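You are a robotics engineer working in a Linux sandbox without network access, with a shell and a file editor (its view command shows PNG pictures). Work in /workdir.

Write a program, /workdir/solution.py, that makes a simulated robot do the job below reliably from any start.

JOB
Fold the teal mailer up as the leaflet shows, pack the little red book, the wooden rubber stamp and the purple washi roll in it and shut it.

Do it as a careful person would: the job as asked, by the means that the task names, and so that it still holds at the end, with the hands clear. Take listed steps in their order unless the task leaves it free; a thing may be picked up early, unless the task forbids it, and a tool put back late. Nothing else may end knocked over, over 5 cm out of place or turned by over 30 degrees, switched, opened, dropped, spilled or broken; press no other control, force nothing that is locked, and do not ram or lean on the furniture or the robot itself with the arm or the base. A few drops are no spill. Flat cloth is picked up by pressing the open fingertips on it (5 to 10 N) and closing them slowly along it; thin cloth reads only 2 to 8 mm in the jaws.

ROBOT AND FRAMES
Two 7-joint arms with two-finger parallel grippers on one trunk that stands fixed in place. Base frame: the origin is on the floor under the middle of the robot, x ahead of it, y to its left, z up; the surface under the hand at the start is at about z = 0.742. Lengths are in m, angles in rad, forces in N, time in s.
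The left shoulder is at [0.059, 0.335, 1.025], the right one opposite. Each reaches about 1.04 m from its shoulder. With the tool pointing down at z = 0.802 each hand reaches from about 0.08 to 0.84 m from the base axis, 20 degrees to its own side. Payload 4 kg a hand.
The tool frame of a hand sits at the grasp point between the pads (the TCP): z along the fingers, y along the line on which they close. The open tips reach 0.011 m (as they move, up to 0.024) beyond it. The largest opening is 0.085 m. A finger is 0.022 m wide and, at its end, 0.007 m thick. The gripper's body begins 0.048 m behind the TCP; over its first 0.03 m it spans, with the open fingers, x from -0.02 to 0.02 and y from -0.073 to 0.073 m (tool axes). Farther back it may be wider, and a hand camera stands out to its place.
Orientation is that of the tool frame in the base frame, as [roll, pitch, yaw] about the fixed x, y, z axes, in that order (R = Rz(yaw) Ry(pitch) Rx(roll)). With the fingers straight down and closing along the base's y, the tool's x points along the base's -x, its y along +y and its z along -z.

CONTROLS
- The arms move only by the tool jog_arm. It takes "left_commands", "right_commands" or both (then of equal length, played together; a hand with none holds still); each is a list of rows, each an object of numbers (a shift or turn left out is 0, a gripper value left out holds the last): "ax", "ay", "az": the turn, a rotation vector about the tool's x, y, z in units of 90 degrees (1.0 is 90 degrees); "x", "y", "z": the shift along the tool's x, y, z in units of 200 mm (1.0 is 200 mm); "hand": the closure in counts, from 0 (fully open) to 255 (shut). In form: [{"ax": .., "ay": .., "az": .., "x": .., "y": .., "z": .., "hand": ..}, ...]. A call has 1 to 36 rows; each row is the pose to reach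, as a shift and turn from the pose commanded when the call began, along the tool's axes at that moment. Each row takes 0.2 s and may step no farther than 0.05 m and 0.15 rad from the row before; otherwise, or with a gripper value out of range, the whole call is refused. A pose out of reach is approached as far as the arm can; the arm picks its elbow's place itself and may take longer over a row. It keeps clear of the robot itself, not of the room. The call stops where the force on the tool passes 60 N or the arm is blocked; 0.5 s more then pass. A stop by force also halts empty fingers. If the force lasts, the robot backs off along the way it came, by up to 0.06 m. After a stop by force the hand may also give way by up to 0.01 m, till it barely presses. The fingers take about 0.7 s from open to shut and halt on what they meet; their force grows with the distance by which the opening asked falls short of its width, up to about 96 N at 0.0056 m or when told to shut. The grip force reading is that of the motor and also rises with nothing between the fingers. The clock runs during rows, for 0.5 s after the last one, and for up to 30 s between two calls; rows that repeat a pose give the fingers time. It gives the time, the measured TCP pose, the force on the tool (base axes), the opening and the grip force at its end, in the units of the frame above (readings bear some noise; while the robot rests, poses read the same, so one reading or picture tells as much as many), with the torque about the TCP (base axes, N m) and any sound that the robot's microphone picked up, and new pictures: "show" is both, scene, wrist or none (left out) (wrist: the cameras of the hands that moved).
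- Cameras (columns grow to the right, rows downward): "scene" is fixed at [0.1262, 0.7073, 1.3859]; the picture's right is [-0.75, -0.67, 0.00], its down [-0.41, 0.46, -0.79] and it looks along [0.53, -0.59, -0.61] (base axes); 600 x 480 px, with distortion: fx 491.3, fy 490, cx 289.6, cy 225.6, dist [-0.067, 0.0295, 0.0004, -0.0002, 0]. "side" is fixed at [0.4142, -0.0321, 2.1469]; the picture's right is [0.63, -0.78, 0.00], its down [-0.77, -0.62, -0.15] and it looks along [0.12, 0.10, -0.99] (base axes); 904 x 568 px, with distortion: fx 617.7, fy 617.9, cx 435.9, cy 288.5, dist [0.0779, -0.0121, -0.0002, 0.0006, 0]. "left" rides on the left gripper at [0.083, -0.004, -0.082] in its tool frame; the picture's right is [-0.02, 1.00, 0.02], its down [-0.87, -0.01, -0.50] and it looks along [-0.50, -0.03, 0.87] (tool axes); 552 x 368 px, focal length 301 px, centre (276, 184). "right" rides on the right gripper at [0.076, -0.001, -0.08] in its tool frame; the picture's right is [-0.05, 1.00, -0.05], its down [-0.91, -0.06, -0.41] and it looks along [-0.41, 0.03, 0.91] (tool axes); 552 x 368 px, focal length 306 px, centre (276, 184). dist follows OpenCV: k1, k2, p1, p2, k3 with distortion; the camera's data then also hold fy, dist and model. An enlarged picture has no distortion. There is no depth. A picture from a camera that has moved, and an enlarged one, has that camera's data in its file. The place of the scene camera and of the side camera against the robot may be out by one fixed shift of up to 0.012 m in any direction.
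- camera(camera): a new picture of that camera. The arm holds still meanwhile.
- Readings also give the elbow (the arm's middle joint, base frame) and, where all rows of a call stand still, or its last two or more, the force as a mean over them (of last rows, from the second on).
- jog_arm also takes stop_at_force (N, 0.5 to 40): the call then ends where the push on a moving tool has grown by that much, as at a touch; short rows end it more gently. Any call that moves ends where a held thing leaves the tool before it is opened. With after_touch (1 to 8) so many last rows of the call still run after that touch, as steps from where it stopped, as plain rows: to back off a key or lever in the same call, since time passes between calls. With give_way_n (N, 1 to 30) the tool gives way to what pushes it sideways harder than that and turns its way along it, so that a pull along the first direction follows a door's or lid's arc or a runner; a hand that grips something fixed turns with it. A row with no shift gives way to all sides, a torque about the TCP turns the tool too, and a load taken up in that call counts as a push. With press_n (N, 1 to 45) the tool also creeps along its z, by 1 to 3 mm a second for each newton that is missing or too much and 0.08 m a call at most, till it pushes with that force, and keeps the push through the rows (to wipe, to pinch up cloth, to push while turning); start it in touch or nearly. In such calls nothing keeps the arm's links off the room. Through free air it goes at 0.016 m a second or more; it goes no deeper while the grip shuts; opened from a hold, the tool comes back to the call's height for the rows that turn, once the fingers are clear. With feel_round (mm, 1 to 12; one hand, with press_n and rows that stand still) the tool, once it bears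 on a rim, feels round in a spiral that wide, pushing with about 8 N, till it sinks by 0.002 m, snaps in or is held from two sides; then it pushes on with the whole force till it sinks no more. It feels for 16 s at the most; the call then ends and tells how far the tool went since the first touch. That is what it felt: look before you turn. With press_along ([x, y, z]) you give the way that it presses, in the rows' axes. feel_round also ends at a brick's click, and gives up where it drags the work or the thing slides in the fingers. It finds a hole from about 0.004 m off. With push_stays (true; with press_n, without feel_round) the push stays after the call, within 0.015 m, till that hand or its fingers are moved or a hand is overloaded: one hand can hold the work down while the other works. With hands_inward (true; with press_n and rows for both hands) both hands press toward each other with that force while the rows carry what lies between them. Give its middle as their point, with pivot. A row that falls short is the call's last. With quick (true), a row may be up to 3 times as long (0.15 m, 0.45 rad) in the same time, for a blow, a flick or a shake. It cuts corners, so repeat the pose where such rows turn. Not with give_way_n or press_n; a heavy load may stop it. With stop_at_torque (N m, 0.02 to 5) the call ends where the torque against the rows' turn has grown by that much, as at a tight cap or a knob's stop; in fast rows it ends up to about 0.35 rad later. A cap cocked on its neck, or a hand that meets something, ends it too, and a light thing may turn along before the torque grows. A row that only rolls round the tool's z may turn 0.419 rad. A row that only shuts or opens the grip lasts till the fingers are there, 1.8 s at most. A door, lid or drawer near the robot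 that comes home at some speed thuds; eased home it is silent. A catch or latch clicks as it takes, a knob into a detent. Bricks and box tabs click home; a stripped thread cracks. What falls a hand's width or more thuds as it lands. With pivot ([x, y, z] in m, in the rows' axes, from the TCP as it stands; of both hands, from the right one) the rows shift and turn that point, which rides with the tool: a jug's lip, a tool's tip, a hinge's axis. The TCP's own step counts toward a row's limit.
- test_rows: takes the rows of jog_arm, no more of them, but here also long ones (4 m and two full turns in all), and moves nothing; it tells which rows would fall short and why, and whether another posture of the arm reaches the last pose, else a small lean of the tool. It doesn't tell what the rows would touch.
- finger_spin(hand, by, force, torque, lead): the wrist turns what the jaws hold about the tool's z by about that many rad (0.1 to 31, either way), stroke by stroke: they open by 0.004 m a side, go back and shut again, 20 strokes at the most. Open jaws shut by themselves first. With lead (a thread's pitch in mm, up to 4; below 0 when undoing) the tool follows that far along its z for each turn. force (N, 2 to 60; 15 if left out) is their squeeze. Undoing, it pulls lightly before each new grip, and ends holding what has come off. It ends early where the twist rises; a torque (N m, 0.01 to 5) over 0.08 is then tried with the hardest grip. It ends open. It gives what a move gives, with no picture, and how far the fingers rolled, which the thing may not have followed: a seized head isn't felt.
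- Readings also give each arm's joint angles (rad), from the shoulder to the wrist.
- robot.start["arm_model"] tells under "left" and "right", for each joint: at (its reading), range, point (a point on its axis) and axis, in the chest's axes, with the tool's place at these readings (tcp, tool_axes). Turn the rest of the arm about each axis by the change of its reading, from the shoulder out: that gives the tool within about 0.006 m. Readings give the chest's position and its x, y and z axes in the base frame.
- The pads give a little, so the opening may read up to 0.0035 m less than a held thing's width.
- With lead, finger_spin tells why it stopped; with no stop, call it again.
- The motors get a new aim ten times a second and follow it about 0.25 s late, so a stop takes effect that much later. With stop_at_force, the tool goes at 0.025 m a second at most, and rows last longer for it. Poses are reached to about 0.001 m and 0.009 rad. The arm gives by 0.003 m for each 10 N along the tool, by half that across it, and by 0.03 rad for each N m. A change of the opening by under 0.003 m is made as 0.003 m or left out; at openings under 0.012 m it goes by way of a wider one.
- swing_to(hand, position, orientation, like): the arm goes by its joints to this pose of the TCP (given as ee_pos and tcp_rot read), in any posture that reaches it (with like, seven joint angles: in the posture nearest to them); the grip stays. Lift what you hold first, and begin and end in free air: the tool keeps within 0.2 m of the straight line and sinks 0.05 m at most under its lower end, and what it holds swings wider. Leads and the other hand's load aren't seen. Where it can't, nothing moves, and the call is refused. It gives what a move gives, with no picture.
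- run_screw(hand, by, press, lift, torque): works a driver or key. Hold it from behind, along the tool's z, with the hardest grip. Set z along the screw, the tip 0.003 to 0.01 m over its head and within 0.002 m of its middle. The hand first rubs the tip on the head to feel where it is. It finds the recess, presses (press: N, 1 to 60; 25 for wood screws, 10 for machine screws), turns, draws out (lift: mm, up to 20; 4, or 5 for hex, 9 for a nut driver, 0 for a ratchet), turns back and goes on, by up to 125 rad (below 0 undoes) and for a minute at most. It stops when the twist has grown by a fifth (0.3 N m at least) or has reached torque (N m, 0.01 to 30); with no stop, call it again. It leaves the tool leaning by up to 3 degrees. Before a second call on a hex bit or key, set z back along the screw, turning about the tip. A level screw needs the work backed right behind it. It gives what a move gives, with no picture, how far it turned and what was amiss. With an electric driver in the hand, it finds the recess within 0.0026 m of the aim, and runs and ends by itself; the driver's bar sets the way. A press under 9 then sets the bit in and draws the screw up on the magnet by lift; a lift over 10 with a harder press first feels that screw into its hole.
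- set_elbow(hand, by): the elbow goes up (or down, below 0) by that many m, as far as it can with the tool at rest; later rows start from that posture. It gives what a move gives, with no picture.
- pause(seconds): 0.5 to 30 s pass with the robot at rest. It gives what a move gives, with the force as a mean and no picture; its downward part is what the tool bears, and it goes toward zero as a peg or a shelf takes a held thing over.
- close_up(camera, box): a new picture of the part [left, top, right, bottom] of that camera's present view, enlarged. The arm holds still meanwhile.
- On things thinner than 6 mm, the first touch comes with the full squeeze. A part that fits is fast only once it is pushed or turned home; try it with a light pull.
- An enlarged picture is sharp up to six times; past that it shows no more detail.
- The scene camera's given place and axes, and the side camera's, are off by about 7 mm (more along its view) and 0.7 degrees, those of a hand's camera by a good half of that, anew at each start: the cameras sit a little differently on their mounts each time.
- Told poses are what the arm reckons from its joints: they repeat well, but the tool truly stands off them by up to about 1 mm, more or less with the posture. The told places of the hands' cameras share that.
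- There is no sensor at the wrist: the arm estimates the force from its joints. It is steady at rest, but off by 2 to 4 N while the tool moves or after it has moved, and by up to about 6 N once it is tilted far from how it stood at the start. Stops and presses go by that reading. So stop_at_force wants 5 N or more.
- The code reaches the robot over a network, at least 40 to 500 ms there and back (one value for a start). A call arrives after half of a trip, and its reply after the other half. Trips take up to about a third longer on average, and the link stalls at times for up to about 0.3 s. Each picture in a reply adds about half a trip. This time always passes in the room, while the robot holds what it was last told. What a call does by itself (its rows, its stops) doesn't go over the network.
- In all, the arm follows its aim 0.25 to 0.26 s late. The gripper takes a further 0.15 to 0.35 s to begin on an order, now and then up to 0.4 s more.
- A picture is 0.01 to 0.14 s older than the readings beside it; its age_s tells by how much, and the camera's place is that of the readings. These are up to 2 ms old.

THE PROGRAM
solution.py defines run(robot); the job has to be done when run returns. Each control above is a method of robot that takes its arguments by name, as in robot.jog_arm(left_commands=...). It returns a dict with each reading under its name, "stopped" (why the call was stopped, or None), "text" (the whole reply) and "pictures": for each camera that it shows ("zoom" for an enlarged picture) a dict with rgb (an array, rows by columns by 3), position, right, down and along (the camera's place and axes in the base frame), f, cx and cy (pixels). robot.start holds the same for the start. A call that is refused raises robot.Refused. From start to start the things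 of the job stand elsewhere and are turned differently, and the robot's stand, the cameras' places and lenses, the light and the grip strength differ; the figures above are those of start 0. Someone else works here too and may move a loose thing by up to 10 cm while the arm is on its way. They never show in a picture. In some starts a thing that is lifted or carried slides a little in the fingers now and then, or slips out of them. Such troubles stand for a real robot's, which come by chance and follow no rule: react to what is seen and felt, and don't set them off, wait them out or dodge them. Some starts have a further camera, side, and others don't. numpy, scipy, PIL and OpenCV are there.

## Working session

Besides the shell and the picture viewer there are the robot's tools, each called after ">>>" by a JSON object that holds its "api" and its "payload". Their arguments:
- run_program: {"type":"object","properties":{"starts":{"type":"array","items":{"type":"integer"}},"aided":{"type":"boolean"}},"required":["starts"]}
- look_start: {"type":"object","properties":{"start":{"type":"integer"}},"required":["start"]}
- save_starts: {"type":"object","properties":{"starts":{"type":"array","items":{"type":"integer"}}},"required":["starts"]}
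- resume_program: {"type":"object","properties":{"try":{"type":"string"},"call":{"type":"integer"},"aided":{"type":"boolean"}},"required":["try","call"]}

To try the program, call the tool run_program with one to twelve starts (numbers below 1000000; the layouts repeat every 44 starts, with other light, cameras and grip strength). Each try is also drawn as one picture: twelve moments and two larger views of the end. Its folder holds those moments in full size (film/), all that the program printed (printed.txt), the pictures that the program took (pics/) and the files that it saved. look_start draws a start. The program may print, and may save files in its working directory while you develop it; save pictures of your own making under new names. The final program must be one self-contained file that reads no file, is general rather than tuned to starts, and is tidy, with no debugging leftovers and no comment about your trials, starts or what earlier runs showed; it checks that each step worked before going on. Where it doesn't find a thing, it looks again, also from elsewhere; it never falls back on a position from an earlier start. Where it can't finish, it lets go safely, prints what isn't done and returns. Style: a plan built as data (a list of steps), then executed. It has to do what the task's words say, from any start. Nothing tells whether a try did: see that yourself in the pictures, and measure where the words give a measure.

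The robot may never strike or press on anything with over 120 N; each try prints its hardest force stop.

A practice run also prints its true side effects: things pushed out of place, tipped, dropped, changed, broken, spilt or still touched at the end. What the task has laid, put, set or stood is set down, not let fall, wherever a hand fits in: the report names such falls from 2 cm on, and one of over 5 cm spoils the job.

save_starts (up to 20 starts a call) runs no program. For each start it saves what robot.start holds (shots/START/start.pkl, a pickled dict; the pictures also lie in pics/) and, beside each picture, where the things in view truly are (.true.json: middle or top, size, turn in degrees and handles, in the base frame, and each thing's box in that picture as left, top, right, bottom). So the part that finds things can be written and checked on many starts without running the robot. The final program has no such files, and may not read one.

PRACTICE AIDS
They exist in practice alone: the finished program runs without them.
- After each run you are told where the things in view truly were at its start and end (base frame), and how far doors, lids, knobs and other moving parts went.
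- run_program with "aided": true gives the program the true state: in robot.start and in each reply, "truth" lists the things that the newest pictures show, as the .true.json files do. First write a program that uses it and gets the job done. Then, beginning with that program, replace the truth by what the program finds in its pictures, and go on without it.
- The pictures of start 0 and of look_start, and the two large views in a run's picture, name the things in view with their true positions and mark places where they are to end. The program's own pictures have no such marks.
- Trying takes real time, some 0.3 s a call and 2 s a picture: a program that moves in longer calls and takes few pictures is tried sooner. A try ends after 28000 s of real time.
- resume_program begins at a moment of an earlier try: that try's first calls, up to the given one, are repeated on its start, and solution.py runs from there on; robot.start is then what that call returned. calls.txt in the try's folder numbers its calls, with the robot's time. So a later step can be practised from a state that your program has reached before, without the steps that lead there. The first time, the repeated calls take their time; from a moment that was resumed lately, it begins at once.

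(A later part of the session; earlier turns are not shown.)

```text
truly, parts that move: teal mailer right inner wall turns from 90 (shut) to 0 (open) degrees: 0 at the start, 0 to 107.1 on the way, 92.3 at the end; teal mailer back wall turns from 90 (shut) to 0 (open) degrees: -0 at the start, -0 to 163.2 on the way, 90.8 at the end; teal mailer lid turns from 90 (shut) to 0 (open) degrees: -0 at the start, -26.5 to 91.5 on the way, 91.5 at the end; teal mailer left back ear turns from 90 (shut) to 0 (open) degrees: 0 at the start, -78.8 to 166.7 on the way, 89.5 at the end; teal mailer right wall top turns from 90 (shut) to 0 (open) degrees: 0 at the start, -0.4 to 99.2 on the way, 87.1 at the end; teal mailer right back ear turns from 90 (shut) to 0 (open) degrees: 0 at the start, -78.8 to 163.4 on the way, 89.5 at the end; teal mailer left outer wall turns from 90 (shut) to 0 (open) degrees: -0 at the start, -0 to 90.4 on the way, 89.6 at the end; teal mailer left lid wing turns from 90 (shut) to 0 (open) degrees: 0 at the start, 0 to 158.9 on the way, 93 at the end

start 58: the program ran to its end; ended at 650 s after 395 calls; force stops 0; side effects: none; picture: runs/045_start58/film.png
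truly, at the start (base frame, m): teal mailer middle [0.502, 0.198, 0.75], turned -75.0 degrees; little red book middle [0.587, -0.233, 0.763], turned -137.0 degrees; teal mailer inside top [0.506, 0.199, 0.751], turned -75.0 degrees; wooden rubber stamp middle [0.43, -0.217, 0.763], turned -148.0 degrees; purple washi roll middle [0.5, -0.249, 0.763], turned -170.0 degrees; order board middle [0.504, -0.238, 0.756], turned -87.0 degrees; teal mailer front wall middle [0.41, 0.173, 0.75], turned to 0.0 degrees (shut 90.0, open 0.0); teal mailer right front ear middle [0.443, 0.056, 0.75], turned to -0.0 degrees (shut 90.0, open 0.0); folded red t-shirt middle [0.614, -0.458, 0.778]; teal mailer right outer wall middle [0.537, 0.067, 0.75], turned to -0.0 degrees (shut 90.0, open 0.0); teal mailer left front ear middle [0.379, 0.29, 0.75], turned to -0.0 degrees (shut 90.0, open 0.0); folded red t-shirt middle [0.618, -0.451, 0.758]; teal mailer right inner wall middle [0.558, -0.009, 0.75], turned to 0.0 degrees (shut 90.0, open 0.0); teal mailer right wall top middle [0.548, 0.029, 0.75], turned to 0.0 degrees (shut 90.0, open 0.0); teal mailer back wall middle [0.594, 0.223, 0.75], turned to -0.0 degrees (shut 90.0, open 0.0); teal mailer left outer wall middle [0.466, 0.328, 0.75], turned to -0.0 degrees (shut 90.0, open 0.0)
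truly, at the end (base frame, m): teal mailer middle [0.497, 0.198, 0.75], turned -89.0 degrees; little red book middle [0.498, 0.247, 0.76], turned -1.0 degrees; teal mailer inside top [0.501, 0.198, 0.751], turned -89.0 degrees; wooden rubber stamp middle [0.474, 0.17, 0.76], turned -89.0 degrees; purple washi roll middle [0.524, 0.169, 0.76], turned -138.0 degrees; teal mailer left wall top middle [0.495, 0.293, 0.823], turned to 89.6 degrees (shut 90.0, open 0.0); teal mailer right wall top middle [0.499, 0.103, 0.823], turned to 86.4 degrees (shut 90.0, open 0.0); teal mailer left lid wing middle [0.497, 0.284, 0.793], turned to 92.5 degrees (shut 90.0, open 0.0); teal mailer right back ear middle [0.531, 0.103, 0.784], turned to 89.5 degrees (shut 90.0, open 0.0); teal mailer lid middle [0.497, 0.198, 0.82], turned to 91.4 degrees (shut 90.0, open 0.0); teal mailer left front ear middle [0.462, 0.292, 0.785], turned to 89.5 degrees (shut 90.0, open 0.0); teal mailer left inner wall middle [0.495, 0.289, 0.787], turned to 89.9 degrees (shut 90.0, open 0.0); teal mailer left outer wall middle [0.495, 0.296, 0.786], turned to 89.6 degrees (shut 90.0, open 0.0); teal mailer right outer wall middle [0.499, 0.099, 0.786], turned to 89.6 degrees (shut 90.0, open 0.0); teal mailer right lid wing middle [0.5, 0.112, 0.793], turned to 93.1 degrees (shut 90.0, open 0.0); teal mailer right inner wall middle [0.499, 0.107, 0.787], turned to 93.0 degrees (shut 90.0, open 0.0)
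truly, parts that move: teal mailer front wall turns from 90 (shut) to 0 (open) degrees: 0 at the start, 0 to 161.7 on the way, 89.4 at the end; teal mailer right front ear turns from 90 (shut) to 0 (open) degrees: -0 at the start, -78.9 to 172 on the way, 89.5 at the end; teal mailer right outer wall turns from 90 (shut) to 0 (open) degrees: -0 at the start, -0 to 90.4 on the way, 89.6 at the end; teal mailer left front ear turns from 90 (shut) to 0 (open) degrees: -0 at the start, -78.9 to 171.9 on the way, 89.5 at the end; teal mailer right inner wall turns from 90 (shut) to 0 (open) degrees: 0 at the start, 0 to 110.2 on the way, 93 at the end; teal mailer right wall top turns from 90 (shut) to 0 (open) degrees: 0 at the start, -0.4 to 99.1 on the way, 86.4 at the end; teal mailer back wall turns from 90 (shut) to 0 (open) degrees: -0 at the start, -0 to 163.1 on the way, 90.8 at the end; teal mailer left outer wall turns from 90 (shut) to 0 (open) degrees: -0 at the start, -0 to 90.3 on the way, 89.6 at the end

start 59: the program ran to its end; ended at 713 s after 402 calls; force stops 0; side effects: none; picture: runs/045_start59/film.png
truly, at the start (base frame, m): teal mailer middle [0.433, 0.219, 0.745], turned -113.0 degrees; little red book middle [0.491, -0.195, 0.757], turned -137.0 degrees; teal mailer inside top [0.436, 0.217, 0.746], turned -113.0 degrees; wooden rubber stamp middle [0.404, -0.219, 0.758], turned 100.0 degrees; purple washi roll middle [0.323, -0.184, 0.757], turned -97.0 degrees; teal mailer right outer wall middle [0.379, 0.095, 0.745], turned to -0.0 degrees (shut 90.0, open 0.0); order board middle [0.409, -0.196, 0.751], turned -89.0 degrees; teal mailer right back ear middle [0.471, 0.07, 0.745], turned to 0.0 degrees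 (shut 90.0, open 0.0); teal mailer back wall middle [0.521, 0.181, 0.745], turned to -0.0 degrees (shut 90.0, open 0.0); teal mailer right wall top middle [0.363, 0.058, 0.745], turned to 0.0 degrees (shut 90.0, open 0.0); teal mailer right front ear middle [0.298, 0.145, 0.745], turned to -0.0 degrees (shut 90.0, open 0.0); teal mailer front wall middle [0.345, 0.257, 0.745], turned to 0.0 degrees (shut 90.0, open 0.0); folded red t-shirt middle [0.566, -0.391, 0.773]; teal mailer right inner wall middle [0.348, 0.022, 0.745], turned to 0.0 degrees (shut 90.0, open 0.0); teal mailer right lid wing middle [0.561, 0.039, 0.745], turned to 0.0 degrees (shut 90.0, open 0.0); teal mailer lid middle [0.607, 0.144, 0.745], turned to -0.0 degrees (shut 90.0, open 0.0)
truly, at the end (base frame, m): teal mailer middle [0.498, 0.203, 0.745], turned -89.0 degrees; little red book middle [0.507, 0.25, 0.754], turned 177.0 degrees; teal mailer inside top [0.502, 0.203, 0.746], turned -89.0 degrees; wooden rubber stamp middle [0.472, 0.174, 0.755], turned 91.0 degrees; purple washi roll middle [0.522, 0.172, 0.754], turned -66.0 degrees; teal mailer left wall top middle [0.497, 0.298, 0.818], turned to 86.1 degrees (shut 90.0, open 0.0); teal mailer right wall top middle [0.499, 0.108, 0.818], turned to 87.8 degrees (shut 90.0, open 0.0); teal mailer left lid wing middle [0.499, 0.288, 0.788], turned to 94.3 degrees (shut 90.0, open 0.0); teal mailer lid middle [0.499, 0.203, 0.816], turned to 91.5 degrees (shut 90.0, open 0.0); teal mailer left front ear middle [0.464, 0.298, 0.78], turned to 89.5 degrees (shut 90.0, open 0.0); teal mailer left inner wall middle [0.497, 0.294, 0.782], turned to 93.3 degrees (shut 90.0, open 0.0); teal mailer left outer wall middle [0.497, 0.301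, 0.782], turned to 89.6 degrees (shut 90.0, open 0.0); teal mailer right outer wall middle [0.499, 0.104, 0.782], turned to 89.6 degrees (shut 90.0, open 0.0); teal mailer right lid wing middle [0.501, 0.117, 0.788], turned to 93.1 degrees (shut 90.0, open 0.0); teal mailer right inner wall middle [0.499, 0.111, 0.782], turned to 91.6 degrees (shut 90.0, open 0.0); teal mailer left back ear middle [0.529, 0.298, 0.78], turned to 89.5 degrees (shut 90.0, open 0.0)
truly, parts that move: teal mailer right outer wall turns from 90 (shut) to 0 (open) degrees: -0 at the start, -0 to 90.4 on the way, 89.6 at the end; teal mailer right back ear turns from 90 (shut) to 0 (open) degrees: 0 at the start, -78.8 to 164.4 on the way, 89.5 at the end; teal mailer back wall turns from 90 (shut) to 0 (open) degrees: -0 at the start, -0 to 163.3 on the way, 90.8 at the end; teal mailer right wall top turns from 90 (shut) to 0 (open) degrees: 0 at the start, -0.2 to 99 on the way, 87.8 at the end; teal mailer right front ear turns from 90 (shut) to 0 (open) degrees: -0 at the start, -78.9 to 171.7 on the way, 89.5 at the end; teal mailer front wall turns from 90 (shut) to 0 (open) degrees: 0 at the start, 0 to 161.6 on the way, 89.4 at the end; teal mailer right inner wall turns from 90 (shut) to 0 (open) degrees: 0 at the start, 0 to 109.2 on the way, 91.6 at the end; teal mailer right lid wing turns from 90 (shut) to 0 (open) degrees: 0 at the start, 0 to 158.9 on the way, 93.1 at the end

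start 60: the program ran to its end; ended at 817 s after 395 calls; force stops 0; side effects: none; picture: runs/045_start60/film.png
truly, at the start (base frame, m): teal mailer middle [0.496, 0.224, 0.745], turned -95.0 degrees; little red book middle [0.649, -0.167, 0.757], turned -172.0 degrees; teal mailer inside top [0.5, 0.224, 0.746], turned -95.0 degrees; wooden rubber stamp middle [0.567, -0.193, 0.758], turned 50.0 degrees; purple washi roll middle [0.487, -0.179, 0.758], turned -75.0 degrees; teal mailer front wall middle [0.402, 0.233, 0.745], turned to 0.0 degrees (shut 90.0, open 0.0); teal mailer left outer wall middle [0.509, 0.359, 0.745], turned to -0.0 degrees (shut 90.0, open 0.0); teal mailer left front ear middle [0.414, 0.354, 0.745], turned to -0.0 degrees (shut 90.0, open 0.0); teal mailer left wall top middle [0.512, 0.399, 0.745], turned to 0.0 degrees (shut 90.0, open 0.0); teal mailer back wall middle [0.592, 0.216, 0.745], turned to -0.0 degrees (shut 90.0, open 0.0); teal mailer left back ear middle [0.601, 0.337, 0.745], turned to 0.0 degrees (shut 90.0, open 0.0); order board middle [0.565, -0.174, 0.75], turned -80.0 degrees; teal mailer left inner wall middle [0.516, 0.438, 0.745], turned to 0.0 degrees (shut 90.0, open 0.0); teal mailer right front ear middle [0.392, 0.112, 0.745], turned to -0.0 degrees (shut 90.0, open 0.0); teal mailer right outer wall middle [0.484, 0.09, 0.745], turned to -0.0 degrees (shut 90.0, open 0.0); teal mailer right back ear middle [0.579, 0.095, 0.745], turned to 0.0 degrees (shut 90.0, open 0.0)
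truly, at the end (base frame, m): teal mailer middle [0.496, 0.202, 0.745], turned -90.0 degrees; little red book middle [0.497, 0.247, 0.755], turned 0.0 degrees; teal mailer inside top [0.5, 0.202, 0.746], turned -90.0 degrees; wooden rubber stamp middle [0.47, 0.174, 0.755], turned 90.0 degrees; purple washi roll middle [0.524, 0.172, 0.755], turned -45.0 degrees; teal mailer left wall top middle [0.496, 0.297, 0.818], turned to 86.0 degrees (shut 90.0, open 0.0); teal mailer right wall top middle [0.497, 0.107, 0.818], turned to 87.5 degrees (shut 90.0, open 0.0); teal mailer left lid wing middle [0.498, 0.288, 0.788], turned to 93.0 degrees (shut 90.0, open 0.0); teal mailer left front ear middle [0.463, 0.297, 0.78], turned to 89.5 degrees (shut 90.0, open 0.0); teal mailer lid middle [0.497, 0.202, 0.816], turned to 91.5 degrees (shut 90.0, open 0.0); teal mailer right back ear middle [0.529, 0.107, 0.78], turned to 89.5 degrees (shut 90.0, open 0.0); teal mailer left inner wall middle [0.496, 0.294, 0.783], turned to 93.5 degrees (shut 90.0, open 0.0); teal mailer left outer wall middle [0.496, 0.301, 0.782], turned to 89.6 degrees (shut 90.0, open 0.0); teal mailer right outer wall middle [0.497, 0.104, 0.782], turned to 89.6 degrees (shut 90.0, open 0.0); teal mailer right lid wing middle [0.499, 0.118, 0.789], turned to 96.1 degrees (shut 90.0, open 0.0); teal mailer left back ear middle [0.528, 0.297, 0.78], turned to 89.5 degrees (shut 90.0, open 0.0)
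truly, parts that move: teal mailer front wall turns from 90 (shut) to 0 (open) degrees: 0 at the start, 0 to 161.6 on the way, 89.4 at the end; teal mailer left outer wall turns from 90 (shut) to 0 (open) degrees: -0 at the start, -0 to 90.3 on the way, 89.6 at the end; teal mailer left front ear turns from 90 (shut) to 0 (open) degrees: -0 at the start, -78.9 to 172 on the way, 89.5 at the end; teal mailer left wall top turns from 90 (shut) to 0 (open) degrees: 0 at the start, 0 to 98.5 on the way, 86 at the end; teal mailer back wall turns from 90 (shut) to 0 (open) degrees: -0 at the start, -0 to 163 on the way, 90.8 at the end; teal mailer left back ear turns from 90 (shut) to 0 (open) degrees: 0 at the start, -78.8 to 166.3 on the way, 89.5 at the end; teal mailer left inner wall turns from 90 (shut) to 0 (open) degrees: 0 at the start, 0 to 110.2 on the way, 93.5 at the end; teal mailer right front ear turns from 90 (shut) to 0 (open) degrees: -0 at the start, -78.9 to 172 on the way, 89.5 at the end

start 61: the program ran to its end; ended at 643 s after 382 calls; force stops 0; side effects: none; picture: runs/045_start61/film.png
truly, at the start (base frame, m): teal mailer middle [0.342, 0.246, 0.737], turned -99.0 degrees; little red book middle [0.489, -0.152, 0.749], turned -51.0 degrees; teal mailer inside top [0.346, 0.246, 0.738], turned -99.0 degrees; wooden rubber stamp middle [0.403, -0.179, 0.75], turned 101.0 degrees; purple washi roll middle [0.338, -0.152, 0.75], turned 165.0 degrees; teal mailer back wall middle [0.437, 0.232, 0.737], turned to -0.0 degrees (shut 90.0, open 0.0); teal mailer lid middle [0.529, 0.218, 0.737], turned to -0.0 degrees (shut 90.0, open 0.0); teal mailer left lid wing middle [0.546, 0.331, 0.737], turned to 0.0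 degrees (shut 90.0, open 0.0); teal mailer left back ear middle [0.453, 0.353, 0.737], turned to 0.0 degrees (shut 90.0, open 0.0); order board middle [0.407, -0.154, 0.742], turned -88.0 degrees; teal mailer tuck flap middle [0.618, 0.205, 0.737], turned to -0.0 degrees (shut 90.0, open 0.0); teal mailer right lid wing middle [0.512, 0.105, 0.737], turned to 0.0 degrees (shut 90.0, open 0.0); teal mailer right back ear middle [0.417, 0.112, 0.737], turned to 0.0 degrees (shut 90.0, open 0.0); folded red t-shirt middle [0.642, -0.34, 0.765]; teal mailer left outer wall middle [0.362, 0.38, 0.737], turned to -0.0 degrees (shut 90.0, open 0.0); folded red t-shirt middle [0.641, -0.332, 0.745]
truly, at the end (base frame, m): teal mailer middle [0.501, 0.196, 0.737], turned -90.0 degrees; little red book middle [0.505, 0.241, 0.746], turned -1.0 degrees; teal mailer inside top [0.505, 0.196, 0.738], turned -90.0 degrees; wooden rubber stamp middle [0.477, 0.168, 0.747], turned 89.0 degrees; purple washi roll middle [0.526, 0.166, 0.747], turned -165.0 degrees; teal mailer left wall top middle [0.501, 0.291, 0.81], turned to 87.5 degrees (shut 90.0, open 0.0); teal mailer right wall top middle [0.501, 0.101, 0.81], turned to 87.6 degrees (shut 90.0, open 0.0); teal mailer left lid wing middle [0.503, 0.282, 0.78], turned to 92.9 degrees (shut 90.0, open 0.0); teal mailer lid middle [0.502, 0.196, 0.807], turned to 91.5 degrees (shut 90.0, open 0.0); teal mailer left front ear middle [0.468, 0.291, 0.772], turned to 89.5 degrees (shut 90.0, open 0.0); teal mailer right back ear middle [0.533, 0.101, 0.771], turned to 89.5 degrees (shut 90.0, open 0.0); teal mailer left inner wall middle [0.501, 0.288, 0.774], turned to 92.0 degrees (shut 90.0, open 0.0); teal mailer left outer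 wall middle [0.501, 0.295, 0.773], turned to 89.6 degrees (shut 90.0, open 0.0); teal mailer right outer wall middle [0.501, 0.098, 0.773], turned to 89.6 degrees (shut 90.0, open 0.0); teal mailer right lid wing middle [0.503, 0.11, 0.78], turned to 91.9 degrees (shut 90.0, open 0.0); teal mailer left back ear middle [0.533, 0.291, 0.771], turned to 89.5 degrees (shut 90.0, open 0.0)
truly, parts that move: teal mailer back wall turns from 90 (shut) to 0 (open) degrees: -0 at the start, -0 to 163.3 on the way, 90.8 at the end; teal mailer lid turns from 90 (shut) to 0 (open) degrees: -0 at the start, -26.7 to 91.5 on the way, 91.5 at the end; teal mailer left lid wing turns from 90 (shut) to 0 (open) degrees: 0 at the start, 0 to 159.1 on the way, 92.9 at the end; teal mailer left back ear turns from 90 (shut) to 0 (open) degrees: 0 at the start, -78.8 to 165.6 on the way, 89.5 at the end; teal mailer tuck flap turns from 90 (shut) to 0 (open) degrees: -0 at the start, -0.5 to 118.4 on the way, 88.1 at the end; teal mailer right lid wing turns from 90 (shut) to 0 (open) degrees: 0 at the start, 0 to 158.4 on the way, 91.9 at the end; teal mailer right back ear turns from 90 (shut) to 0 (open) degrees: 0 at the start, -78.8 to 161.9 on the way, 89.5 at the end; teal mailer left outer wall turns from 90 (shut) to 0 (open) degrees: -0 at the start, -0 to 90.4 on the way, 89.6 at the end

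start 62: the program ran to its end; ended at 724 s after 378 calls; force stops 0; side effects: none; picture: runs/045_start62/film.png
truly, at the start (base frame, m): teal mailer middle [0.576, 0.203, 0.75], turned -114.0 degrees; little red book middle [0.661, -0.212, 0.762], turned -91.0 degrees; teal mailer inside top [0.579, 0.201, 0.751], turned -114.0 degrees; wooden rubber stamp middle [0.589, -0.181, 0.763], turned 118.0 degrees; purple washi roll middle [0.515, -0.177, 0.762], turned -175.0 degrees; teal mailer front wall middle [0.488, 0.241, 0.75], turned to 0.0 degrees (shut 90.0, open 0.0); order board middle [0.587, -0.19, 0.756], turned -94.0 degrees; teal mailer right front ear middle [0.441, 0.13, 0.75], turned to -0.0 degrees (shut 90.0, open 0.0); teal mailer left front ear middle [0.538, 0.352, 0.75], turned to -0.0 degrees (shut 90.0, open 0.0); teal mailer right outer wall middle [0.521, 0.079, 0.75], turned to -0.0 degrees (shut 90.0, open 0.0); teal mailer left outer wall middle [0.63, 0.327, 0.75], turned to -0.0 degrees (shut 90.0, open 0.0); teal mailer back wall middle [0.663, 0.164, 0.75], turned to -0.0 degrees (shut 90.0, open 0.0); teal mailer right wall top middle [0.505, 0.043, 0.75], turned to 0.0 degrees (shut 90.0, open 0.0); teal mailer left wall top middle [0.646, 0.363, 0.75], turned to 0.0 degrees (shut 90.0, open 0.0); teal mailer right back ear middle [0.613, 0.054, 0.75], turned to 0.0 degrees (shut 90.0, open 0.0); teal mailer right inner wall middle [0.489, 0.007, 0.75], turned to 0.0 degrees (shut 90.0, open 0.0)
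truly, at the end (base frame, m): teal mailer middle [0.498, 0.204, 0.75], turned -90.0 degrees; little red book middle [0.501, 0.253, 0.759], turned 178.0 degrees; teal mailer inside top [0.502, 0.204, 0.751], turned -90.0 degrees; wooden rubber stamp middle [0.473, 0.176, 0.76], turned -90.0 degrees; purple washi roll middle [0.525, 0.174, 0.759], turned -144.0 degrees; teal mailer left wall top middle [0.497, 0.299, 0.823], turned to 86.8 degrees (shut 90.0, open 0.0); teal mailer right wall top middle [0.498, 0.109, 0.823], turned to 87.2 degrees (shut 90.0, open 0.0); teal mailer left lid wing middle [0.499, 0.289, 0.793], turned to 93.7 degrees (shut 90.0, open 0.0); teal mailer lid middle [0.498, 0.204, 0.82], turned to 91.5 degrees (shut 90.0, open 0.0); teal mailer right back ear middle [0.53, 0.109, 0.784], turned to 89.5 degrees (shut 90.0, open 0.0); teal mailer left front ear middle [0.465, 0.299, 0.785], turned to 89.5 degrees (shut 90.0, open 0.0); teal mailer left inner wall middle [0.497, 0.295, 0.787], turned to 92.6 degrees (shut 90.0, open 0.0); teal mailer left outer wall middle [0.497, 0.302, 0.786], turned to 89.6 degrees (shut 90.0, open 0.0); teal mailer right outer wall middle [0.498, 0.105, 0.786], turned to 89.6 degrees (shut 90.0, open 0.0); teal mailer right lid wing middle [0.5, 0.119, 0.793], turned to 94.2 degrees (shut 90.0, open 0.0); teal mailer right inner wall middle [0.498, 0.112, 0.787], turned to 92.2 degrees (shut 90.0, open 0.0)
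truly, parts that move: teal mailer front wall turns from 90 (shut) to 0 (open) degrees: 0 at the start, 0 to 161.6 on the way, 89.4 at the end; teal mailer right front ear turns from 90 (shut) to 0 (open) degrees: -0 at the start, -78.9 to 171.6 on the way, 89.5 at the end; teal mailer left front ear turns from 90 (shut) to 0 (open) degrees: -0 at the start, -78.9 to 171.9 on the way, 89.5 at the end; teal mailer right outer wall turns from 90 (shut) to 0 (open) degrees: -0 at the start, -0 to 90.3 on the way, 89.6 at the end; teal mailer left outer wall turns from 90 (shut) to 0 (open) degrees: -0 at the start, -0.1 to 90.3 on the way, 89.6 at the end; teal mailer back wall turns from 90 (shut) to 0 (open) degrees: -0 at the start, -0 to 162.6 on the way, 90.8 at the end; teal mailer right wall top turns from 90 (shut) to 0 (open) degrees: 0 at the start, -0.4 to 99 on the way, 87.2 at the end; teal mailer left wall top turns from 90 (shut) to 0 (open) degrees: 0 at the start, 0 to 98.9 on the way, 86.8 at the end

start 63: the program ran to its end; ended at 638 s after 386 calls; force stops 0; side effects: none; picture: runs/045_start63/film.png
truly, at the start (base frame, m): teal mailer middle [0.447, 0.197, 0.748], turned -101.0 degrees; little red book middle [0.518, -0.193, 0.761], turned 11.0 degrees; teal mailer inside top [0.451, 0.196, 0.749], turned -101.0 degrees; wooden rubber stamp middle [0.434, -0.196, 0.761], turned -85.0 degrees; purple washi roll middle [0.362, -0.186, 0.76], turned -4.0 degrees; order board middle [0.432, -0.212, 0.754], turned -93.0 degrees; teal mailer back wall middle [0.541, 0.179, 0.748], turned to -0.0 degrees (shut 90.0, open 0.0); teal mailer left back ear middle [0.562, 0.299, 0.748], turned to 0.0 degrees (shut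 90.0, open 0.0); teal mailer left outer wall middle [0.472, 0.33, 0.748], turned to -0.0 degrees (shut 90.0, open 0.0); teal mailer right inner wall middle [0.407, -0.013, 0.748], turned to 0.0 degrees (shut 90.0, open 0.0); teal mailer front wall middle [0.353, 0.215, 0.748], turned to 0.0 degrees (shut 90.0, open 0.0); teal mailer left wall top middle [0.479, 0.369, 0.748], turned to 0.0 degrees (shut 90.0, open 0.0); teal mailer lid middle [0.633, 0.162, 0.748], turned to -0.0 degrees (shut 90.0, open 0.0); teal mailer left front ear middle [0.377, 0.334, 0.748], turned to -0.0 degrees (shut 90.0, open 0.0); teal mailer left lid wing middle [0.654, 0.274, 0.748], turned to 0.0 degrees (shut 90.0, open 0.0); teal mailer right back ear middle [0.517, 0.06, 0.748], turned to 0.0 degrees (shut 90.0, open 0.0)
truly, at the end (base frame, m): teal mailer middle [0.494, 0.2, 0.748], turned -87.0 degrees; little red book middle [0.495, 0.252, 0.757], turned -179.0 degrees; teal mailer inside top [0.498, 0.201, 0.749], turned -87.0 degrees; wooden rubber stamp middle [0.47, 0.174, 0.758], turned -87.0 degrees; purple washi roll middle [0.522, 0.173, 0.757], turned 28.0 degrees; teal mailer left wall top middle [0.49, 0.296, 0.821], turned to 87.9 degrees (shut 90.0, open 0.0); teal mailer right wall top middle [0.498, 0.105, 0.821], turned to 88.7 degrees (shut 90.0, open 0.0); teal mailer left lid wing middle [0.492, 0.286, 0.791], turned to 92.0 degrees (shut 90.0, open 0.0); teal mailer right back ear middle [0.53, 0.107, 0.783], turned to 89.5 degrees (shut 90.0, open 0.0); teal mailer lid middle [0.494, 0.2, 0.819], turned to 91.5 degrees (shut 90.0, open 0.0); teal mailer left front ear middle [0.457, 0.294, 0.783], turned to 89.5 degrees (shut 90.0, open 0.0); teal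 mailer left inner wall middle [0.49, 0.292, 0.785], turned to 91.5 degrees (shut 90.0, open 0.0); teal mailer left outer wall middle [0.489, 0.299, 0.785], turned to 89.6 degrees (shut 90.0, open 0.0); teal mailer right outer wall middle [0.499, 0.102, 0.785], turned to 89.6 degrees (shut 90.0, open 0.0); teal mailer right lid wing middle [0.5, 0.115, 0.791], turned to 93.2 degrees (shut 90.0, open 0.0); teal mailer right inner wall middle [0.498, 0.109, 0.785], turned to 90.7 degrees (shut 90.0, open 0.0)
truly, parts that move: teal mailer back wall turns from 90 (shut) to 0 (open) degrees: -0 at the start, -0 to 163.2 on the way, 90.8 at the end; teal mailer left back ear turns from 90 (shut) to 0 (open) degrees: 0 at the start, -78.8 to 166.9 on the way, 89.5 at the end; teal mailer left outer wall turns from 90 (shut) to 0 (open) degrees: -0 at the start, -0 to 90.4 on the way, 89.6 at the end; teal mailer right inner wall turns from 90 (shut) to 0 (open) degrees: 0 at the start, 0 to 106.8 on the way, 90.7 at the end; teal mailer front wall turns from 90 (shut) to 0 (open) degrees: 0 at the start, 0 to 161.6 on the way, 89.4 at the end; teal mailer left wall top turns from 90 (shut) to 0 (open) degrees: 0 at the start, 0 to 99 on the way, 87.9 at the end; teal mailer lid turns from 90 (shut) to 0 (open) degrees: -0 at the start, -26.5 to 91.5 on the way, 91.5 at the end; teal mailer left front ear turns from 90 (shut) to 0 (open) degrees: -0 at the start, -78.9 to 172 on the way, 89.5 at the end

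start 64: the program ran to its end; ended at 669 s after 399 calls; force stops 0; side effects: none; picture: runs/045_start64/film.png
truly, at the start (base frame, m): teal mailer middle [0.413, 0.217, 0.748], turned -74.0 degrees; little red book middle [0.537, -0.225, 0.761], turned -95.0 degrees; teal mailer inside top [0.417, 0.218, 0.749], turned -74.0 degrees; wooden rubber stamp middle [0.46, -0.218, 0.761], turned 163.0 degrees; purple washi roll middle [0.389, -0.205, 0.761], turned 3.0 degrees; teal mailer back wall middle [0.505, 0.244, 0.748], turned to -0.0 degrees (shut 90.0, open 0.0); teal mailer right back ear middle [0.538, 0.127, 0.748], turned to 0.0 degrees (shut 90.0, open 0.0); teal mailer lid middle [0.595, 0.27, 0.748], turned to -0.0 degrees (shut 90.0, open 0.0); teal mailer right outer wall middle [0.451, 0.087, 0.748], turned to -0.0 degrees (shut 90.0, open 0.0); teal mailer right lid wing middle [0.627, 0.16, 0.748], turned to 0.0 degrees (shut 90.0, open 0.0); teal mailer left back ear middle [0.469, 0.36, 0.748], turned to 0.0 degrees (shut 90.0, open 0.0); teal mailer right wall top middle [0.462, 0.049, 0.748], turned to 0.0 degrees (shut 90.0, open 0.0); teal mailer left lid wing middle [0.563, 0.38, 0.748], turned to 0.0 degrees (shut 90.0, open 0.0); teal mailer front wall middle [0.322, 0.19, 0.748], turned to 0.0 degrees (shut 90.0, open 0.0); teal mailer left outer wall middle [0.375, 0.346, 0.748], turned to -0.0 degrees (shut 90.0, open 0.0); teal mailer tuck flap middle [0.682, 0.295, 0.748], turned to -0.0 degrees (shut 90.0, open 0.0)
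truly, at the end (base frame, m): teal mailer middle [0.491, 0.201, 0.748], turned -89.0 degrees; little red book middle [0.496, 0.25, 0.758], turned 179.0 degrees; teal mailer inside top [0.495, 0.201, 0.749], turned -89.0 degrees; wooden rubber stamp middle [0.466, 0.173, 0.758], turned -89.0 degrees; purple washi roll middle [0.515, 0.171, 0.758], turned 34.0 degrees; teal mailer left wall top middle [0.488, 0.296, 0.821], turned to 87.5 degrees (shut 90.0, open 0.0); teal mailer right wall top middle [0.493, 0.106, 0.821], turned to 87.5 degrees (shut 90.0, open 0.0); teal mailer left lid wing middle [0.49, 0.287, 0.791], turned to 92.7 degrees (shut 90.0, open 0.0); teal mailer lid middle [0.491, 0.201, 0.819], turned to 91.5 degrees (shut 90.0, open 0.0); teal mailer left front ear middle [0.456, 0.295, 0.783], turned to 89.5 degrees (shut 90.0, open 0.0); teal mailer right back ear middle [0.525, 0.107, 0.783], turned to 89.5 degrees (shut 90.0, open 0.0); teal mailer left inner wall middle [0.489, 0.292, 0.785], turned to 91.9 degrees (shut 90.0, open 0.0); teal mailer left outer wall middle [0.488, 0.299, 0.785], turned to 89.6 degrees (shut 90.0, open 0.0); teal mailer right outer wall middle [0.493, 0.102, 0.785], turned to 89.6 degrees (shut 90.0, open 0.0); teal mailer left back ear middle [0.52, 0.297, 0.783], turned to 89.5 degrees (shut 90.0, open 0.0); teal mailer right lid wing middle [0.494, 0.115, 0.791], turned to 92.4 degrees (shut 90.0, open 0.0)
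truly, parts that move: teal mailer back wall turns from 90 (shut) to 0 (open) degrees: -0 at the start, -0 to 163.1 on the way, 90.8 at the end; teal mailer right back ear turns from 90 (shut) to 0 (open) degrees: 0 at the start, -78.8 to 163.8 on the way, 89.5 at the end; teal mailer lid turns from 90 (shut) to 0 (open) degrees: -0 at the start, -26.4 to 91.5 on the way, 91.5 at the end; teal mailer right outer wall turns from 90 (shut) to 0 (open) degrees: -0 at the start, -0 to 90.3 on the way, 89.6 at the end; teal mailer right lid wing turns from 90 (shut) to 0 (open) degrees: 0 at the start, 0 to 159.2 on the way, 92.4 at the end; teal mailer left back ear turns from 90 (shut) to 0 (open) degrees: 0 at the start, -78.8 to 165.7 on the way, 89.5 at the end; teal mailer right wall top turns from 90 (shut) to 0 (open) degrees: 0 at the start, -0.4 to 98.8 on the way, 87.5 at the end; teal mailer left lid wing turns from 90 (shut) to 0 (open) degrees: 0 at the start, 0 to 159 on the way, 92.7 at the end

start 66: the program ran to its end; ended at 654 s after 389 calls; force stops 0; side effects: none; picture: runs/045_start66/film.png
truly, at the start (base frame, m): teal mailer middle [0.348, 0.25, 0.733], turned -80.0 degrees; little red book middle [0.513, -0.145, 0.745], turned 85.0 degrees; teal mailer inside top [0.352, 0.25, 0.734], turned -80.0 degrees; wooden rubber stamp middle [0.44, -0.14, 0.745], turned -78.0 degrees; purple washi roll middle [0.352, -0.157, 0.745], turned 4.0 degrees; teal mailer lid middle [0.535, 0.284, 0.733], turned to -0.0 degrees (shut 90.0, open 0.0); teal mailer back wall middle [0.442, 0.267, 0.733], turned to -0.0 degrees (shut 90.0, open 0.0); teal mailer left lid wing middle [0.514, 0.396, 0.733], turned to 0.0 degrees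 (shut 90.0, open 0.0); teal mailer tuck flap middle [0.623, 0.3, 0.733], turned to -0.0 degrees (shut 90.0, open 0.0); teal mailer left back ear middle [0.419, 0.386, 0.733], turned to 0.0 degrees (shut 90.0, open 0.0); teal mailer right lid wing middle [0.555, 0.172, 0.733], turned to 0.0 degrees (shut 90.0, open 0.0); order board middle [0.445, -0.131, 0.738], turned -88.0 degrees; teal mailer right back ear middle [0.463, 0.147, 0.733], turned to 0.0 degrees (shut 90.0, open 0.0); teal mailer left outer wall middle [0.324, 0.382, 0.733], turned to -0.0 degrees (shut 90.0, open 0.0); folded red t-shirt middle [0.599, -0.314, 0.761]; folded red t-shirt middle [0.602, -0.306, 0.741]
truly, at the end (base frame, m): teal mailer middle [0.497, 0.201, 0.733], turned -90.0 degrees; little red book middle [0.497, 0.249, 0.743], turned -2.0 degrees; teal mailer inside top [0.501, 0.201, 0.734], turned -90.0 degrees; wooden rubber stamp middle [0.472, 0.176, 0.743], turned -91.0 degrees; purple washi roll middle [0.521, 0.173, 0.743], turned 34.0 degrees; teal mailer left wall top middle [0.497, 0.296, 0.806], turned to 87.3 degrees (shut 90.0, open 0.0); teal mailer right wall top middle [0.496, 0.106, 0.806], turned to 86.7 degrees (shut 90.0, open 0.0); teal mailer left lid wing middle [0.499, 0.287, 0.776], turned to 92.4 degrees (shut 90.0, open 0.0); teal mailer lid middle [0.497, 0.201, 0.803], turned to 91.5 degrees (shut 90.0, open 0.0); teal mailer right back ear middle [0.528, 0.106, 0.767], turned to 89.5 degrees (shut 90.0, open 0.0); teal mailer left front ear middle [0.465, 0.296, 0.768], turned to 89.5 degrees (shut 90.0, open 0.0); teal mailer left inner wall middle [0.497, 0.292, 0.77], turned to 92.1 degrees (shut 90.0, open 0.0); teal mailer left outer wall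 middle [0.497, 0.3, 0.769], turned to 89.6 degrees (shut 90.0, open 0.0); teal mailer right outer wall middle [0.496, 0.102, 0.769], turned to 89.6 degrees (shut 90.0, open 0.0); teal mailer right lid wing middle [0.498, 0.115, 0.776], turned to 92.7 degrees (shut 90.0, open 0.0); teal mailer right inner wall middle [0.496, 0.11, 0.77], turned to 92.7 degrees (shut 90.0, open 0.0)
truly, parts that move: teal mailer lid turns from 90 (shut) to 0 (open) degrees: -0 at the start, -26.5 to 91.5 on the way, 91.5 at the end; teal mailer back wall turns from 90 (shut) to 0 (open) degrees: -0 at the start, -0 to 163.2 on the way, 90.8 at the end; teal mailer left lid wing turns from 90 (shut) to 0 (open) degrees: 0 at the start, -0.1 to 158.6 on the way, 92.4 at the end; teal mailer tuck flap turns from 90 (shut) to 0 (open) degrees: -0 at the start, -0.2 to 117.9 on the way, 88.1 at the end; teal mailer left back ear turns from 90 (shut) to 0 (open) degrees: 0 at the start, -78.8 to 163.3 on the way, 89.5 at the end; teal mailer right lid wing turns from 90 (shut) to 0 (open) degrees: 0 at the start, 0 to 158.9 on the way, 92.7 at the end; teal mailer right back ear turns from 90 (shut) to 0 (open) degrees: 0 at the start, -78.8 to 164.2 on the way, 89.5 at the end; teal mailer left outer wall turns from 90 (shut) to 0 (open) degrees: -0 at the start, -0 to 90.4 on the way, 89.6 at the end

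start 67: the program ran to its end; ended at 809 s after 387 calls; force stops 0; side effects: none; picture: runs/045_start67/film.png
truly, at the start (base frame, m): teal mailer middle [0.311, 0.249, 0.75], turned -87.0 degrees; little red book middle [0.556, -0.06, 0.762], turned 51.0 degrees; teal mailer inside top [0.315, 0.25, 0.751], turned -87.0 degrees; wooden rubber stamp middle [0.447, -0.069, 0.763], turned 16.0 degrees; purple washi roll middle [0.365, -0.065, 0.763], turned -48.0 degrees; teal mailer left lid wing middle [0.495, 0.372, 0.75], turned to 0.0 degrees (shut 90.0, open 0.0); teal mailer lid middle [0.5, 0.258, 0.75], turned to -0.0 degrees (shut 90.0, open 0.0); teal mailer left back ear middle [0.399, 0.375, 0.75], turned to 0.0 degrees (shut 90.0, open 0.0); teal mailer tuck flap middle [0.59, 0.262, 0.75], turned to -0.0 degrees (shut 90.0, open 0.0); order board middle [0.466, -0.064, 0.756], turned -88.0 degrees; teal mailer back wall middle [0.406, 0.254, 0.75], turned to -0.0 degrees (shut 90.0, open 0.0); folded red t-shirt middle [0.613, -0.257, 0.778]; folded red t-shirt middle [0.616, -0.249, 0.758]; teal mailer left outer wall middle [0.305, 0.384, 0.75], turned to -0.0 degrees (shut 90.0, open 0.0); teal mailer left wall top middle [0.303, 0.424, 0.75], turned to 0.0 degrees (shut 90.0, open 0.0); teal mailer right lid wing middle [0.505, 0.144, 0.75], turned to 0.0 degrees (shut 90.0, open 0.0)
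truly, at the end (base frame, m): teal mailer middle [0.506, 0.227, 0.75], turned -90.0 degrees; little red book middle [0.509, 0.27, 0.759], turned 180.0 degrees; teal mailer inside top [0.51, 0.227, 0.751], turned -90.0 degrees; wooden rubber stamp middle [0.481, 0.198, 0.76], turned 90.0 degrees; purple washi roll middle [0.533, 0.195, 0.759], turned -18.0 degrees; teal mailer left wall top middle [0.506, 0.322, 0.823], turned to 88.7 degrees (shut 90.0, open 0.0); teal mailer right wall top middle [0.507, 0.132, 0.823], turned to 87.8 degrees (shut 90.0, open 0.0); teal mailer left lid wing middle [0.508, 0.312, 0.793], turned to 94.3 degrees (shut 90.0, open 0.0); teal mailer lid middle [0.507, 0.227, 0.82], turned to 91.5 degrees (shut 90.0, open 0.0); teal mailer left front ear middle [0.473, 0.322, 0.785], turned to 89.5 degrees (shut 90.0, open 0.0); teal mailer right back ear middle [0.539, 0.132, 0.785], turned to 89.5 degrees (shut 90.0, open 0.0); teal mailer left inner wall middle [0.506, 0.319, 0.787], turned to 90.7 degrees (shut 90.0, open 0.0); teal mailer left outer wall middle [0.506, 0.326, 0.787], turned to 89.6 degrees (shut 90.0, open 0.0); teal mailer right outer wall middle [0.507, 0.129, 0.787], turned to 89.6 degrees (shut 90.0, open 0.0); teal mailer right lid wing middle [0.508, 0.142, 0.793], turned to 93.3 degrees (shut 90.0, open 0.0); teal mailer left back ear middle [0.538, 0.322, 0.785], turned to 89.5 degrees (shut 90.0, open 0.0)
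truly, parts that move: teal mailer left lid wing turns from 90 (shut) to 0 (open) degrees: 0 at the start, 0 to 160.7 on the way, 94.3 at the end; teal mailer lid turns from 90 (shut) to 0 (open) degrees: -0 at the start, -26.4 to 91.5 on the way, 91.5 at the end; teal mailer left back ear turns from 90 (shut) to 0 (open) degrees: 0 at the start, -78.8 to 163.2 on the way, 89.5 at the end; teal mailer tuck flap turns from 90 (shut) to 0 (open) degrees: -0 at the start, -0.1 to 119.2 on the way, 88.1 at the end; teal mailer back wall turns from 90 (shut) to 0 (open) degrees: -0 at the start, -0 to 163.1 on the way, 90.8 at the end; teal mailer left outer wall turns from 90 (shut) to 0 (open) degrees: -0 at the start, -0 to 90.4 on the way, 89.6 at the end; teal mailer left wall top turns from 90 (shut) to 0 (open) degrees: 0 at the start, 0 to 99.2 on the way, 88.7 at the end; teal mailer right lid wing turns from 90 (shut) to 0 (open) degrees: 0 at the start, 0 to 159.4 on the way, 93.3 at the end
```

```bash
cd /workdir && dev/n 45 | head -150; wc -l src/*.py
```

```text
#### 45
23: SEAT 0.88 scale - 1 (-1.2 2.0 8.3) tilt 7
31: ! stopped in row 18 (left hand): the held thing left the tool
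lift calls 8 9 looks 1 3 0 4 4 3 2 2 2 2 t 659s
#### 48
2: 0 FIND roll NONE (78 -450 11 0)
lift calls 6 9 looks 1 3 0 4 4 3 2 2 2 2 t 690s
#### 51
2: 0 FIND stamp NONE (-82 -433 13 0)
2: 2 FIND roll NONE (-166 -419 13 0)
lift calls 5 10 looks 1 3 0 4 4 3 2 2 2 2 t 706s
#### 58
23: ! stopped in row 2 (right hand): the held thing left the tool
lift calls 7 9 looks 1 3 0 4 4 3 2 2 2 2 t 650s
#### 59
2: 0 FIND roll NONE (62 -412 13 0)
22: ! stopped in row 1 (right hand): the held thing left the tool
22: 254 FIND book 0.97 (-25 -265 22 -0) w51.6 ERR(5 1 6 -0 -3)
22: ! stopped in row 8 (right hand): the force on the tool changed by as much as was asked
lift calls 7 9 looks 1 3 0 4 4 3 2 2 2 2 t 712s
#### 60
7: ! stopped in row 3 (left hand): the held thing left the tool
24: 287 FIND roll NONE (70 -377 15 0)
27: 344 LOOK moved(2 0 0) 0.97 ERR(-0.8 3.2 -0.1)
lift calls 7 11 looks 1 3 0 4 4 3 2 2 2 2 t 815s
#### 61
2: 0 FIND roll NONE (57 -394 12 0)
23: SEAT 0.89 scale - 1 (-0.4 1.4 6.6) tilt 7
lift calls 5 9 looks 1 3 0 4 4 3 2 2 2 2 t 642s
#### 62
23: SEAT 0.88 scale - 1 (0.4 0.5 6.9) tilt 7
lift calls 5 9 looks 1 3 0 4 4 3 2 2 2 2 t 722s
#### 63
2: 0 FIND roll NONE (-9 -392 13 0)
7: ! stopped in row 3 (left hand): the held thing left the tool
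lift calls 7 10 looks 1 3 0 4 4 3 2 2 2 2 t 638s
#### 64
22: ! stopped in row 25 (right hand): the held thing left the tool
22: 240 FIND book NONE (-29 -264 9 0)
22: ! stopped in row 8 (right hand): the force on the tool changed by as much as was asked
lift calls 6 10 looks 1 3 0 4 4 3 2 2 2 2 t 668s
#### 66
2: 0 FIND stamp NONE (23 -399 8 0)
2: 2 FIND roll NONE (-66 -399 8 0)
lift calls 7 9 looks 1 3 0 4 4 3 2 2 2 2 t 654s
#### 67
2: 1 FIND stamp NONE (120 -322 18 0)
2: 3 FIND roll NONE (38 -314 18 0)
lift calls 8 4 looks 1 3 0 3 4 3 2 2 2 2 t 807s
  321 src/a_core.py
  342 src/b_see.py
  115 src/c_things.py
  405 src/d_fold.py
  176 src/e_pack.py
  152 src/f_shut.py
  147 src/z_plan.py
 1658 total
```

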